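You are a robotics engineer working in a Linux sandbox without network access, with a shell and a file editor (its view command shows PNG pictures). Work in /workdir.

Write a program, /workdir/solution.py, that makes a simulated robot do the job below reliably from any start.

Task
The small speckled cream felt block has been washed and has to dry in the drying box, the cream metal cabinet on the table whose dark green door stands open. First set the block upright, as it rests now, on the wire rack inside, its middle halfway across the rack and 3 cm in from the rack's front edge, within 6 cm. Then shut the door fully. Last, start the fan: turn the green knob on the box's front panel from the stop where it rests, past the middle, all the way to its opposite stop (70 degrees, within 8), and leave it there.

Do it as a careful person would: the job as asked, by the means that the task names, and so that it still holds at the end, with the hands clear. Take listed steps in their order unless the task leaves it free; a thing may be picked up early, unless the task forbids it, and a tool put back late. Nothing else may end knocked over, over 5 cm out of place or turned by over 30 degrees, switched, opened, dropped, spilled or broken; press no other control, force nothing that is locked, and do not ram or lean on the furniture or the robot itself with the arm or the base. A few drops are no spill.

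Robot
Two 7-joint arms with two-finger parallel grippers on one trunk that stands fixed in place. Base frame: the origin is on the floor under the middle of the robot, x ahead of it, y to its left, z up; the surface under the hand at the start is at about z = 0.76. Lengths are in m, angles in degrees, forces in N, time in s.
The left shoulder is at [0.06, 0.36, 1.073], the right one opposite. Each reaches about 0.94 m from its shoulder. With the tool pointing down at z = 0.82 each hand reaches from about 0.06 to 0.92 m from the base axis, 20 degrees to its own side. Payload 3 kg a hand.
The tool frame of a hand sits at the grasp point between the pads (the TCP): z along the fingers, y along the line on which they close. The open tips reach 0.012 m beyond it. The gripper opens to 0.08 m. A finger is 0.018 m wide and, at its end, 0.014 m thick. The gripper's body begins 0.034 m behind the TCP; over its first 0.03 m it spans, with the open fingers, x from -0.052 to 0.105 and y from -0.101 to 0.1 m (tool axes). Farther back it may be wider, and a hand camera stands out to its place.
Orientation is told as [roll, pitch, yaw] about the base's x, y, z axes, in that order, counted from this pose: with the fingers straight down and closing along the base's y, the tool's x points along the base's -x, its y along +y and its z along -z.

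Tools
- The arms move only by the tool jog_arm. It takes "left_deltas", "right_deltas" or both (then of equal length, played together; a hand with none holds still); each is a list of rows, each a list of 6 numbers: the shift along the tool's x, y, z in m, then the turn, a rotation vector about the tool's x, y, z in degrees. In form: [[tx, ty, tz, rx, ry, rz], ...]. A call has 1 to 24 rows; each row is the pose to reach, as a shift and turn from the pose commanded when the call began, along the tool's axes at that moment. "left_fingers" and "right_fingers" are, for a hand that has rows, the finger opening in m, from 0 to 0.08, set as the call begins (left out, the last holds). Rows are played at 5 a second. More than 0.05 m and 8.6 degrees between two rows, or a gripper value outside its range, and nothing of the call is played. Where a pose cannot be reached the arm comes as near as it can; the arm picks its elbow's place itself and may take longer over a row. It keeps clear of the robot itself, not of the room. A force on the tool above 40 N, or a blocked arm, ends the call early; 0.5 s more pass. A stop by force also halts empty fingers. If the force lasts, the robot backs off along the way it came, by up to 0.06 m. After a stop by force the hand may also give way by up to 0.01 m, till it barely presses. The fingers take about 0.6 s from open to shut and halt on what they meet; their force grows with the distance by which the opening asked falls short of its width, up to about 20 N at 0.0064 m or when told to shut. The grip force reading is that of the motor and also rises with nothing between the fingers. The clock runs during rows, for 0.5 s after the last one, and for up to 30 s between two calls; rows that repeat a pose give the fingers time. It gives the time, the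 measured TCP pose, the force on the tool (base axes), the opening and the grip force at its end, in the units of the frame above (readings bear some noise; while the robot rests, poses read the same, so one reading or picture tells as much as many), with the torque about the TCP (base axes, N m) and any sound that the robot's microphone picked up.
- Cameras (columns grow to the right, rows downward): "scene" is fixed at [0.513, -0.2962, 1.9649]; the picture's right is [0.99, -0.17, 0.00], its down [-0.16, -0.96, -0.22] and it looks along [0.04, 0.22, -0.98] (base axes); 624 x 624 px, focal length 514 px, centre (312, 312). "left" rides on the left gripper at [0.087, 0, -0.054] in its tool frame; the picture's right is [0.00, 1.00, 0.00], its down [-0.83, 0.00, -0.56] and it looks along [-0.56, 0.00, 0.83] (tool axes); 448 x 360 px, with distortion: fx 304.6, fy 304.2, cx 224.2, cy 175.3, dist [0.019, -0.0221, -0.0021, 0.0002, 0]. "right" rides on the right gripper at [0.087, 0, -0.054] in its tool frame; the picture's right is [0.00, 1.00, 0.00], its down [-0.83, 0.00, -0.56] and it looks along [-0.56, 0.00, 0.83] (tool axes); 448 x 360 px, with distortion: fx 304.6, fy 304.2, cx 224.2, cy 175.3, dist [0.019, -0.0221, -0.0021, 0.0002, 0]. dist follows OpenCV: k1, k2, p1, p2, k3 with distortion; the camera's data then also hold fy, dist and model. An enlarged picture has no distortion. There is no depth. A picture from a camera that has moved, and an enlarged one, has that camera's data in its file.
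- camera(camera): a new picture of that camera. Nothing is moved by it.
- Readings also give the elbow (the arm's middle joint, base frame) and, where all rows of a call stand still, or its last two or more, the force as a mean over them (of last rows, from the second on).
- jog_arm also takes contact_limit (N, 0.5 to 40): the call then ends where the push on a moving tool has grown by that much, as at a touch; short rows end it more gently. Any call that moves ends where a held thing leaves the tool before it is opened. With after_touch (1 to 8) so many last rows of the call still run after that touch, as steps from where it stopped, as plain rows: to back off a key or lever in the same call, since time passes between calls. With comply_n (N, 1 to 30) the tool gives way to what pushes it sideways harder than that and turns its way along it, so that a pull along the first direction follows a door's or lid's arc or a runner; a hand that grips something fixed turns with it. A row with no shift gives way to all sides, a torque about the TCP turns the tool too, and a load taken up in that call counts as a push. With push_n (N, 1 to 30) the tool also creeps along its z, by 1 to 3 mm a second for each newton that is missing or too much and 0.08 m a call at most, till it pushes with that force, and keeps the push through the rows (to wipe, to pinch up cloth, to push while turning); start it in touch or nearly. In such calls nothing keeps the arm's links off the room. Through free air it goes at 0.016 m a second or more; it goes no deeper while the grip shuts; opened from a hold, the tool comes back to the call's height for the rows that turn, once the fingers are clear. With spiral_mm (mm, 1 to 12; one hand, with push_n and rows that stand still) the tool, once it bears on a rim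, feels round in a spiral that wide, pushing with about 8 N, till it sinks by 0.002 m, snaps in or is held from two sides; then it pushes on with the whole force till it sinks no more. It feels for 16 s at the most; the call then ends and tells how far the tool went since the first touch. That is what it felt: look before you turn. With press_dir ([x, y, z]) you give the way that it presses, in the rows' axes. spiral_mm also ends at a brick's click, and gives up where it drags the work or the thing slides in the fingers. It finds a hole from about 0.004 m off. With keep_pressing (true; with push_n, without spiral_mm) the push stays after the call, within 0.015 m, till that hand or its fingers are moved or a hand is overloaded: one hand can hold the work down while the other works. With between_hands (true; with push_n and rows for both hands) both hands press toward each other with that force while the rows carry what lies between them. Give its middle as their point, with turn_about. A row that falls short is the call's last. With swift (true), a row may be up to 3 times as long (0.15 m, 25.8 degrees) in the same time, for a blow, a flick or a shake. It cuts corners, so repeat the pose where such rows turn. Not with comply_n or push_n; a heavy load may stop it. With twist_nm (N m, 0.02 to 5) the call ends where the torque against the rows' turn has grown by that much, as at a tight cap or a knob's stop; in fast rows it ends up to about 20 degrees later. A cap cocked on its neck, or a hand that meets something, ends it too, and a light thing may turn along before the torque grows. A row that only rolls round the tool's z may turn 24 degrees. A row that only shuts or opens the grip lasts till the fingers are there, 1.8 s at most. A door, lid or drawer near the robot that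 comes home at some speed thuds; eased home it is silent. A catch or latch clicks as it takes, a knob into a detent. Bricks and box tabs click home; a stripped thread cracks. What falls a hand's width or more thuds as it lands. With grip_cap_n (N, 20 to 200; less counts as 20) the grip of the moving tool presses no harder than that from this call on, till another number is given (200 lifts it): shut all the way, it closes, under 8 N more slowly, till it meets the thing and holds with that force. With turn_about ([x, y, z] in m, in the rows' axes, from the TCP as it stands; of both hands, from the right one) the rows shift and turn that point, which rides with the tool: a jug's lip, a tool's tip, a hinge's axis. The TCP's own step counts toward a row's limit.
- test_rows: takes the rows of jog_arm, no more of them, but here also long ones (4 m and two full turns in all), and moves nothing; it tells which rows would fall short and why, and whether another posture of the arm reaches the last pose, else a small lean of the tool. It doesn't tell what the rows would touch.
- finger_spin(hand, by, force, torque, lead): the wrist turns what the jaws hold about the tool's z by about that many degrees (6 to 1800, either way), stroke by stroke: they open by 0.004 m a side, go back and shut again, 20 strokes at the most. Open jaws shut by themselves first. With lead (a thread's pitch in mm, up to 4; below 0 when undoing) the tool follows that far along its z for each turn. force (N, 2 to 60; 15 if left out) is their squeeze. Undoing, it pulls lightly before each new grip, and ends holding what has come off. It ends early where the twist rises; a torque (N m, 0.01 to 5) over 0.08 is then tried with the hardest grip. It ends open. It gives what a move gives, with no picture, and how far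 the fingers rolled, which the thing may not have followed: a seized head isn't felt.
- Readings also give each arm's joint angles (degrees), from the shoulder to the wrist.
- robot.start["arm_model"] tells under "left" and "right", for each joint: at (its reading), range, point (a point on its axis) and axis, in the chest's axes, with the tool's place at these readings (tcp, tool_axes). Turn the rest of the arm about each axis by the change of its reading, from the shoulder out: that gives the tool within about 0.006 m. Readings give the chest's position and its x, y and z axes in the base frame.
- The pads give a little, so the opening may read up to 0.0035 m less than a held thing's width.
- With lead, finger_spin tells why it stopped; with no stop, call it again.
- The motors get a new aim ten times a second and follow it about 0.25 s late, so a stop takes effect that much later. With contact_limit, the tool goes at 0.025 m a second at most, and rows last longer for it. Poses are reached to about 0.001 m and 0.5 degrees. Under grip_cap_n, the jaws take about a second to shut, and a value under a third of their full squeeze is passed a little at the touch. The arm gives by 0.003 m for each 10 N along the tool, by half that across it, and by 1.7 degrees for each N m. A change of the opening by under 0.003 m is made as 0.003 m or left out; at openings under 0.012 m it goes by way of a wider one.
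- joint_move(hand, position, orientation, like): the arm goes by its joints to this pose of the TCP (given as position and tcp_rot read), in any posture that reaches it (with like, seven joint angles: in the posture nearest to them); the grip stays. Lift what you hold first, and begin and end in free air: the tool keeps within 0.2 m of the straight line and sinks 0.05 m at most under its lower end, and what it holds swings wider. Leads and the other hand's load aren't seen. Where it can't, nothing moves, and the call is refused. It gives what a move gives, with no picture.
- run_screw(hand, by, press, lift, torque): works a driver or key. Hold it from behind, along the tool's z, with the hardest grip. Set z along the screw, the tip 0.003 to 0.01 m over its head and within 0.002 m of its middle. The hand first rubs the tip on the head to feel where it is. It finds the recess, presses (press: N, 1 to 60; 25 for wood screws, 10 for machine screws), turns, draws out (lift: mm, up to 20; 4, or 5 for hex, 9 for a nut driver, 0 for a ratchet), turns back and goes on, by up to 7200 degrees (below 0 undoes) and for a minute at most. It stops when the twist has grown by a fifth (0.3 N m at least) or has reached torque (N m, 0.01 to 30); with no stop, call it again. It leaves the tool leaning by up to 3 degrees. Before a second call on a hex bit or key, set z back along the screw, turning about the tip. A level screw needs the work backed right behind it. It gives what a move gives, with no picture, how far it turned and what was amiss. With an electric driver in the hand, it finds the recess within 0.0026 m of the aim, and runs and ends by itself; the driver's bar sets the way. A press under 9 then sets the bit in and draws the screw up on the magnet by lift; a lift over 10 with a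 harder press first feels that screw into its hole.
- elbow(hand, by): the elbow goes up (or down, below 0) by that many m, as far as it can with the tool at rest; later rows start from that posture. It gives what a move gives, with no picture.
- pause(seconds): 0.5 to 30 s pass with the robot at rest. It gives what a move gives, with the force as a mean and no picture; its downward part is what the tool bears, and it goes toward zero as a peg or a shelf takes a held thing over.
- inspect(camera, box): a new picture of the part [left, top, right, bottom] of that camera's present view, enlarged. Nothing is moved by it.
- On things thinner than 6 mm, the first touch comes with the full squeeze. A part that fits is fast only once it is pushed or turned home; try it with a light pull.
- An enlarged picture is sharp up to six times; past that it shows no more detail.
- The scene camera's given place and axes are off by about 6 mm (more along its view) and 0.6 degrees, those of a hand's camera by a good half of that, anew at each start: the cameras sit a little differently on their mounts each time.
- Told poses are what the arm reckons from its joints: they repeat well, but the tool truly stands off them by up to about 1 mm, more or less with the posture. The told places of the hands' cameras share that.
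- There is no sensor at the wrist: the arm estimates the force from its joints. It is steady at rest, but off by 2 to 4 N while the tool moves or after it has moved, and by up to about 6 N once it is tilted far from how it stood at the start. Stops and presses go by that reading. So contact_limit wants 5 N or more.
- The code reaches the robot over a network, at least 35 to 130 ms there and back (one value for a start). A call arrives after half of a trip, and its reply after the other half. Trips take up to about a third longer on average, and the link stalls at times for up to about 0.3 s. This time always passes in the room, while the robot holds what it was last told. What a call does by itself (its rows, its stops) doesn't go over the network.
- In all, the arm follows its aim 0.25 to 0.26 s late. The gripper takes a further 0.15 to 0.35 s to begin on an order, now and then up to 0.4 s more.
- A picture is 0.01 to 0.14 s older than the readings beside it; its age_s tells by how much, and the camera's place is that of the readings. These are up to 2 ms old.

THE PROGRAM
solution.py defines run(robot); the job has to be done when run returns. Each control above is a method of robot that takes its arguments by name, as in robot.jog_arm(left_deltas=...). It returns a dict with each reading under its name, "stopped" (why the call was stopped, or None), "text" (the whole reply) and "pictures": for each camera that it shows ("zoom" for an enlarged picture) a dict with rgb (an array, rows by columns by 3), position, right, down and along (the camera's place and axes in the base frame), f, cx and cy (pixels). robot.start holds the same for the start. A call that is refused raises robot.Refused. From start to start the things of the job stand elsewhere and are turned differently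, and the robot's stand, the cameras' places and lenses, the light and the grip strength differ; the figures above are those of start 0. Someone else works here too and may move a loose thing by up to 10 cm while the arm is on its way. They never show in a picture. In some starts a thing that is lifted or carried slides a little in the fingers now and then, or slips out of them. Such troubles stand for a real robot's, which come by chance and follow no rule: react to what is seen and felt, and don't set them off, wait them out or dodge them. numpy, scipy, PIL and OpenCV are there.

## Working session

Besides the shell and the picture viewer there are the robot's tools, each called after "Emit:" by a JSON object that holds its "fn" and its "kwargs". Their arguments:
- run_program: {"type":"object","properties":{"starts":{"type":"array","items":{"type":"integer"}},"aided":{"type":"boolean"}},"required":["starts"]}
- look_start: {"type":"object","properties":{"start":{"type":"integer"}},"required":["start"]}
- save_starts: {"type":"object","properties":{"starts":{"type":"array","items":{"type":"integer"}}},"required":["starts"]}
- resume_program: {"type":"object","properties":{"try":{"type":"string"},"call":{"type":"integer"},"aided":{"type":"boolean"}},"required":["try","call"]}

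Start 0 reads:
time_s: 0.0
left_position: [0.5636, 0.1537, 1.1026]
left_tcp_rot: [0.0, 0.0, 0.0]
left_force: [0.0, 0.0, 0.0]
left_wrist_torque: [0.0, 0.0, 0.0]
left_opening: 0.08
left_finger_force: 0.1
left_joint angles: [16.9, -1.9, 5.3, 116.1, 0.2, 65.8, 22.1]
left_elbow: [0.126, 0.332, 1.3919]
right_position: [0.4428, -0.2752, 1.0264]
right_tcp_rot: [0.0, 0.0, 0.0]
right_force: [0.0, 0.0, 0.0]
right_wrist_torque: [0.0, 0.0, 0.0]
right_opening: 0.08
right_finger_force: 0.0
right_joint angles: [6.2, -24.3, 6.2, 150.5, 3.2, 53.6, 10.0]
right_elbow: [0.0039, -0.3571, 1.3952]
chest position: [-0.0001, 0.0, 1.073]
chest axes: [[1.0, 0.0, 0.0], [0.0, 1.0, 0.0], [0.0, 0.0, 1.0]]
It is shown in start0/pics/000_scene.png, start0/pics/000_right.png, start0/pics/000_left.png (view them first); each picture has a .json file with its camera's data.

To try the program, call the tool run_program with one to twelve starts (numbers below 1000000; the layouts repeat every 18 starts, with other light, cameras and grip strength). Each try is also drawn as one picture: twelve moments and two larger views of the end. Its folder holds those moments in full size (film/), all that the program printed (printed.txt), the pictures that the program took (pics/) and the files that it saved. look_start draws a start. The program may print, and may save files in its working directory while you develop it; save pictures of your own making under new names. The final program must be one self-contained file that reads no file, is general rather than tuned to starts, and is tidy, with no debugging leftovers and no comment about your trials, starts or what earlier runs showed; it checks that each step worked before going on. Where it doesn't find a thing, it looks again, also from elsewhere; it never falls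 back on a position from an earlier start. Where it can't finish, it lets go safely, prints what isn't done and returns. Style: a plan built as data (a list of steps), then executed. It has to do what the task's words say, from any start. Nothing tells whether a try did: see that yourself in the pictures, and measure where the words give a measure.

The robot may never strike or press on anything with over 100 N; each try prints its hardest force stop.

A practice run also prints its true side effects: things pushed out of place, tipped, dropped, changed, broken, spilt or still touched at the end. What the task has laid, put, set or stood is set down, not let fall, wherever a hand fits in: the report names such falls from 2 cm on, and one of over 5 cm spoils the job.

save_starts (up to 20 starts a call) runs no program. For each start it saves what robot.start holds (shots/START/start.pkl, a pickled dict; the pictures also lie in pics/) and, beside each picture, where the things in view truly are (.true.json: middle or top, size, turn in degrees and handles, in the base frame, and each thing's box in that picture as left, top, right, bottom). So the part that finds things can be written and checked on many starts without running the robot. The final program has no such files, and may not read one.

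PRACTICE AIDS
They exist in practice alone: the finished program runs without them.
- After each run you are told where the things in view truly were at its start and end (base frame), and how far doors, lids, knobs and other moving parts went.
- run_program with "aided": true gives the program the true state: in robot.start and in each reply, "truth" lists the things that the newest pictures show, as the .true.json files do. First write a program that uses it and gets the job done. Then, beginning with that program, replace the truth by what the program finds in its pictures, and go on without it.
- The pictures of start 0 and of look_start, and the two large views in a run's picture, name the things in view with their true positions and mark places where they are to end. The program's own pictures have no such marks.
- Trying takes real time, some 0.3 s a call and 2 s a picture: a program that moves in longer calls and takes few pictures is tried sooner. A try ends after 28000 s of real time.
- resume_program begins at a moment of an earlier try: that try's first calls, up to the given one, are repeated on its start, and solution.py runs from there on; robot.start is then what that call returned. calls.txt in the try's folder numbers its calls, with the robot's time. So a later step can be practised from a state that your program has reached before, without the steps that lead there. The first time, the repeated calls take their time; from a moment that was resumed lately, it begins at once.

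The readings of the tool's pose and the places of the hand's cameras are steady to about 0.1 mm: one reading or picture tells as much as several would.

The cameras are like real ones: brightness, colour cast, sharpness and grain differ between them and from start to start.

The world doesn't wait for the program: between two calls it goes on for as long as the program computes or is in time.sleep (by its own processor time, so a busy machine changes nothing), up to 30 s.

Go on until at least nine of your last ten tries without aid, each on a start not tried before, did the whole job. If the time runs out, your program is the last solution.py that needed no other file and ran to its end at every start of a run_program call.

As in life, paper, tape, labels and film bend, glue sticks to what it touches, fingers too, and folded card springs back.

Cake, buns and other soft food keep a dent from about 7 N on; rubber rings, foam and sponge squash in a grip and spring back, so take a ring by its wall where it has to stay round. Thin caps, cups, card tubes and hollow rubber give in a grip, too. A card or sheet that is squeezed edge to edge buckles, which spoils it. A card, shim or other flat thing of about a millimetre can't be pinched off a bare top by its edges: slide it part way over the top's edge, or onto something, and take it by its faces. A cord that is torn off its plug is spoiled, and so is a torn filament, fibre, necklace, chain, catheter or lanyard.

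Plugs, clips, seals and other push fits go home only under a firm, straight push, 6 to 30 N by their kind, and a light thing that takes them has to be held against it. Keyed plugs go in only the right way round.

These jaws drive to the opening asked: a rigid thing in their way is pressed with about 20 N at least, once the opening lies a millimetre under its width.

```bash
cd /workdir; ls -laR . | head -50; cat start0/pics/*.json
```

```text
.:
total 16
drwxr-xr-x  4 agent agent 4096 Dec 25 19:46 .
drwxr-xr-x 22 root  root  4096 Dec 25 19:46 ..
drwxr-xr-x  2 agent agent 4096 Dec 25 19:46 pics
drwxr-xr-x  3 agent agent 4096 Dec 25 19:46 start0

./pics:
total 8
drwxr-xr-x 2 agent agent 4096 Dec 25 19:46 .
drwxr-xr-x 4 agent agent 4096 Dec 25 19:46 ..

./start0:
total 12
drwxr-xr-x 3 agent agent 4096 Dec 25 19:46 .
drwxr-xr-x 4 agent agent 4096 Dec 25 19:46 ..
drwxr-xr-x 2 agent agent 4096 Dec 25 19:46 pics

./start0/pics:
total 980
drwxr-xr-x 2 agent agent   4096 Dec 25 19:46 .
drwxr-xr-x 3 agent agent   4096 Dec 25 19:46 ..
-rw-r--r-- 1 agent agent    274 Jan  1  1970 000_left.json
-rw-r--r-- 1 agent agent 236106 Jan  1  1970 000_left.png
-rw-r--r-- 1 agent agent    272 Jan  1  1970 000_right.json
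-rw-r--r-- 1 agent agent 170164 Jan  1  1970 000_right.png
-rw-r--r-- 1 agent agent    198 Jan  1  1970 000_scene.json
-rw-r--r-- 1 agent agent 570140 Jan  1  1970 000_scene.png
{"position": [0.4781, 0.1558, 1.1558], "right": [-0.0016, 1.0, -0.0001], "down": [0.8267, 0.0014, 0.5626], "along": [0.5626, 0.0009, -0.8267], "f": 304.6, "cx": 224.2, "cy": 175.3, "fy": 304.2, "dist": [0.019, -0.0221, -0.0021, 0.0002, 0], "model": "radial", "age_s": 0.055}{"position": [0.3564, -0.2759, 1.0804], "right": [-0.0008, 1.0, 0.0005], "down": [0.8271, 0.0003, 0.562], "along": [0.562, 0.0008, -0.8271], "f": 304.6, "cx": 224.2, "cy": 175.3, "fy": 304.2, "dist": [0.019, -0.0221, -0.0021, 0.0002, 0], "model": "radial", "age_s": 0.046}{"position": [0.513, -0.2962, 1.9649], "right": [0.9858, -0.1678, 0.0], "down": [-0.1637, -0.9618, -0.2194], "along": [0.0368, 0.2162, -0.9756], "f": 513.8, "cx": 312.0, "cy": 312.0, "age_s": 0.103}
```

View /workdir/start0/pics/000_scene.png

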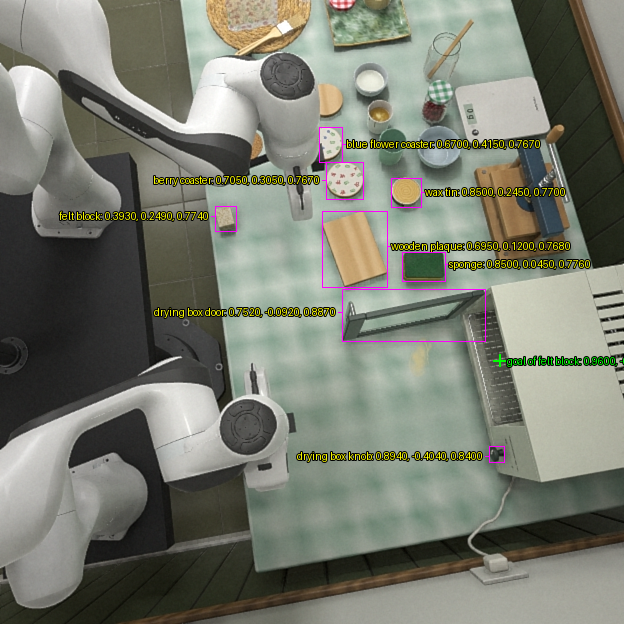

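View /workdir/start0/pics/000_right.png

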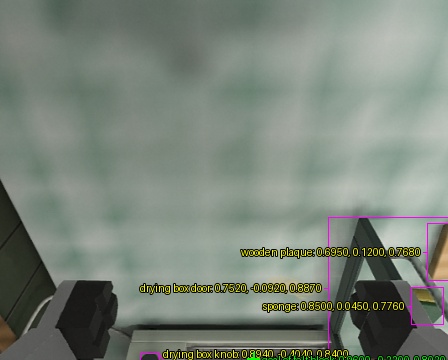

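View /workdir/start0/pics/000_left.png

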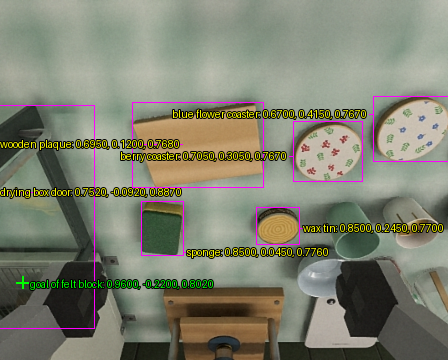

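Emit:
{"fn": "save_starts", "kwargs": {"starts": [0,1,2,3,4,5,6,7,8,9,10,11,12,13,14,15,16,17]}}

```text
shots/0: start.pkl, pics/000_scene.true.json, pics/000_right.true.json, pics/000_left.true.json
shots/1: start.pkl, pics/000_scene.true.json, pics/000_right.true.json, pics/000_left.true.json
shots/2: start.pkl, pics/000_scene.true.json, pics/000_right.true.json, pics/000_left.true.json
shots/3: start.pkl, pics/000_scene.true.json, pics/000_right.true.json, pics/000_left.true.json
shots/4: start.pkl, pics/000_scene.true.json, pics/000_right.true.json, pics/000_left.true.json
shots/5: start.pkl, pics/000_scene.true.json, pics/000_right.true.json, pics/000_left.true.json
shots/6: start.pkl, pics/000_scene.true.json, pics/000_right.true.json, pics/000_left.true.json
shots/7: start.pkl, pics/000_scene.true.json, pics/000_right.true.json, pics/000_left.true.json
shots/8: start.pkl, pics/000_scene.true.json, pics/000_right.true.json, pics/000_left.true.json
shots/9: start.pkl, pics/000_scene.true.json, pics/000_right.true.json, pics/000_left.true.json
shots/10: start.pkl, pics/000_scene.true.json, pics/000_right.true.json, pics/000_left.true.json
shots/11: start.pkl, pics/000_scene.true.json, pics/000_right.true.json, pics/000_left.true.json
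shots/12: start.pkl, pics/000_scene.true.json, pics/000_right.true.json, pics/000_left.true.json
shots/13: start.pkl, pics/000_scene.true.json, pics/000_right.true.json, pics/000_left.true.json
shots/14: start.pkl, pics/000_scene.true.json, pics/000_right.true.json, pics/000_left.true.json
shots/15: start.pkl, pics/000_scene.true.json, pics/000_right.true.json, pics/000_left.true.json
shots/16: start.pkl, pics/000_scene.true.json, pics/000_right.true.json, pics/000_left.true.json
shots/17: start.pkl, pics/000_scene.true.json, pics/000_right.true.json, pics/000_left.true.json
```

```bash
cd /workdir; ls -R shots | head -40; nproc; free -g; python3 -c "import cv2, scipy, numpy; print(cv2.__version__, scipy.__version__, numpy.__version__)"; pip list 2>/dev/null | head -50
```

```text
shots:
0
1
10
11
12
13
14
15
16
17
2
3
4
5
6
7
8
9

shots/0:
pics
start.pkl

shots/0/pics:
000_left.json
000_left.png
000_left.true.json
000_right.json
000_right.png
000_right.true.json
000_scene.json
000_scene.png
000_scene.true.json

shots/1:
pics
start.pkl

shots/1/pics:
2
               total        used        free      shared  buff/cache   available
Mem:               3           0           3           0           0           3
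Swap:              0           0           0
4.12.0 1.16.1 2.3.5
```

```bash
cd /workdir; cat shots/0/pics/000_scene.true.json; echo; python3 -c "
import pickle
d=pickle.load(open('shots/0/start.pkl','rb'))
for k,v in d.items():
    if k=='pictures':
        for c,p in v.items(): print(c,{a:(b if a!='rgb' else b.shape) for a,b in p.items()})
    else: print(k,repr(v))
"
python3 -c "
from PIL import Image
for j in range(2):
    im=Image.new('RGB',(624*3,624*3))
    for i in range(9):
        im.paste(Image.open(f'shots/{i+9*j}/pics/000_scene.png'),((i%3)*624,(i//3)*624))
    im.save(f'pics/all{j}.png')
"
```

```text
{"time_s": 0.0, "things": [{"name": "felt block", "centre": [0.393, 0.249, 0.774], "size": [0.05, 0.04, 0.028], "yaw": -85.0, "tilt": 0, "foot_top_z": [0.76, 0.788], "box": [215, 206, 236, 231]}, {"name": "drying box door", "centre": [0.752, -0.092, 0.887], "handles": [[0.641, -0.055, 0.887]], "moves": "turns", "axis": [0.0, 0.0, -1.0], "pivot": [0.896, -0.082, 0.776], "now": 88.0, "shut_open": [0.0, 110.0], "box": [342, 289, 485, 341]}, {"name": "drying box knob", "centre": [0.894, -0.404, 0.84], "handles": [[0.89, -0.404, 0.84]], "moves": "turns", "axis": [1.0, 0.0, 0.0], "pivot": [0.91, -0.404, 0.84], "now": -35.0, "shut_open": [-35.0, 35.0], "box": [489, 446, 504, 462]}, {"name": "wooden plaque", "centre": [0.695, 0.12, 0.768], "size": [0.17, 0.11, 0.016], "yaw": -81.0, "tilt": 0, "foot_top_z": [0.76, 0.776], "box": [322, 211, 387, 287]}, {"name": "berry coaster", "centre": [0.705, 0.305, 0.767], "size": [0.095, 0.095, 0.014], "yaw": -10.0, "tilt": 0, "foot_top_z": [0.76, 0.774], "box": [326, 162, 363, 199]}, {"name": "blue flower coaster", "centre": [0.67, 0.415, 0.767], "size": [0.095, 0.095, 0.014], "yaw": -50.0, "tilt": 0, "foot_top_z": [0.76, 0.774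], "box": [319, 127, 342, 162]}, {"name": "sponge", "centre": [0.85, 0.045, 0.776], "corners": [[0.899, 0.067, 0.763], [0.811, 0.082, 0.763], [0.801, 0.023, 0.777], [0.889, 0.008, 0.789]], "top_z": 0.792, "box": [402, 252, 445, 281]}, {"name": "wax tin", "centre": [0.85, 0.245, 0.77], "size": [0.072, 0.072, 0.02], "yaw": -90.0, "tilt": 0, "foot_top_z": [0.76, 0.78], "box": [391, 178, 421, 207]}]}
stopped None
text 'time_s: 0.0\nleft_position: [0.5636, 0.1537, 1.1026]\nleft_tcp_rot: [0.0, 0.0, 0.0]\nleft_force: [0.0, 0.0, 0.0]\nleft_wrist_torque: [0.0, 0.0, 0.0]\nleft_opening: 0.08\nleft_finger_force: 0.1\nleft_joint angles: [16.9, -1.9, 5.3, 116.1, 0.2, 65.8, 22.1]\nleft_elbow: [0.126, 0.332, 1.3919]\nright_position: [0.4428, -0.2752, 1.0264]\nright_tcp_rot: [0.0, 0.0, 0.0]\nright_force: [0.0, 0.0, 0.0]\nright_wrist_torque: [0.0, 0.0, 0.0]\nright_opening: 0.08\nright_finger_force: 0.0\nright_joint angles: [6.2, -24.3, 6.2, 150.5, 3.2, 53.6, 10.0]\nright_elbow: [0.0039, -0.3571, 1.3952]\nchest position: [-0.0001, 0.0, 1.073]\nchest axes: [[1.0, 0.0, 0.0], [0.0, 1.0, 0.0], [0.0, 0.0, 1.0]]'
time_s 0.0
left_position [0.5636, 0.1537, 1.1026]
left_tcp_rot [0.0, 0.0, 0.0]
left_force [0.0, 0.0, 0.0]
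left_wrist_torque [0.0, 0.0, 0.0]
left_opening 0.08
left_finger_force 0.1
left_joint angles [16.9, -1.9, 5.3, 116.1, 0.2, 65.8, 22.1]
left_elbow [0.126, 0.332, 1.3919]
right_position [0.4428, -0.2752, 1.0264]
right_tcp_rot [0.0, 0.0, 0.0]
right_force [0.0, 0.0, 0.0]
right_wrist_torque [0.0, 0.0, 0.0]
right_opening 0.08
right_finger_force 0.0
right_joint angles [6.2, -24.3, 6.2, 150.5, 3.2, 53.6, 10.0]
right_elbow [0.0039, -0.3571, 1.3952]
chest position [-0.0001, 0.0, 1.073]
chest axes [[1.0, 0.0, 0.0], [0.0, 1.0, 0.0], [0.0, 0.0, 1.0]]
scene {'position': array([ 0.513 , -0.2962,  1.9649]), 'right': array([ 0.9858, -0.1678,  0.    ]), 'down': array([-0.1637, -0.9618, -0.2194]), 'along': array([ 0.0368,  0.2162, -0.9756]), 'f': 513.8, 'cx': 312.0, 'cy': 312.0, 'age_s': 0.103, 'rgb': (624, 624, 3)}
right {'position': array([ 0.3564, -0.2759,  1.0804]), 'right': array([-8.e-04,  1.e+00,  5.e-04]), 'down': array([8.271e-01, 3.000e-04, 5.620e-01]), 'along': array([ 5.620e-01,  8.000e-04, -8.271e-01]), 'f': 304.6, 'cx': 224.2, 'cy': 175.3, 'fy': 304.2, 'dist': array([ 0.019 , -0.0221, -0.0021,  0.0002,  0.    ]), 'model': 'radial', 'age_s': 0.046, 'rgb': (360, 448, 3)}
left {'position': array([0.4781, 0.1558, 1.1558]), 'right': array([-1.6e-03,  1.0e+00, -1.0e-04]), 'down': array([0.8267, 0.0014, 0.5626]), 'along': array([ 0.5626,  0.0009, -0.8267]), 'f': 304.6, 'cx': 224.2, 'cy': 175.3, 'fy': 304.2, 'dist': array([ 0.019 , -0.0221, -0.0021,  0.0002,  0.    ]), 'model': 'radial', 'age_s': 0.055, 'rgb': (360, 448, 3)}
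arm_model {'left': {'at': [16.92, -1.9, 5.27, 116.09, 0.23, 65.77, 22.12], 'range': [[-164.0, 164.0], [-99.0, 99.0], [-164.0, 164.0], [6.0, 174.0], [-164.0, 164.0], [-33.0, 179.0], [-209.0, 119.0]], 'point': [[0.06, 0.36, 0.0], [0.06, 0.36, 0.0], [0.05, 0.363, 0.3158], [0.1263, 0.3319, 0.3185], [0.4821, 0.1871, 0.2364], [0.4821, 0.1871, 0.2364], [0.5637, 0.1539, 0.1294]], 'axis': [[0.0, 0.0, -1.0], [0.2911, 0.9567, 0.0], [0.0317, -0.0096, -0.9995], [0.3776, 0.926, 0.003], [-0.8451, 0.3433, 0.4099], [0.3761, 0.9266, -0.0006], [-0.0004, 0.0008, 1.0]], 'slides': [False, False, False, False, False, False, False], 'tcp': [0.5637, 0.1538, 0.0294], 'tool_axes': [[-1.0, -0.0005, -0.0004], [-0.0005, 1.0, -0.0008], [0.0004, -0.0008, -1.0]]}, 'right': {'at': [6.22, -24.26, 6.2, 150.54, 3.15, 53.64, 10.01], 'range': [[-164.0, 164.0], [-99.0, 99.0], [-164.0, 164.0], [6.0, 174.0], [-164.0, 164.0], [-33.0, 179.0], [-209.0, 119.0]], 'point': [[0.06, -0.36, 0.0], [0.06, -0.36, 0.0], [-0.0691, -0.3741, 0.2881], [0.0043, -0.3571, 0.3218], [0.3561, -0.2904, 0.1605], [0.3561, -0.2904, 0.1605], [0.4428, -0.2752, 0.0534]], 'axis': [[0.0, 0.0, 1.0], [-0.1083, 0.9941, 0.0], [-0.4084, -0.0445, 0.9117], [-0.2056, 0.9776, -0.0444], [0.793, 0.1399, -0.5929], [-0.1738, 0.9848, -0.0001], [-0.0001, -0.0001, -1.0]], 'slides': [False, False, False, False, False, False, False], 'tcp': [0.4428, -0.2752, -0.0466], 'tool_axes': [[-1.0, 0.0, 0.0001], [0.0, 1.0, -0.0001], [-0.0001, -0.0001, -1.0]]}}
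```

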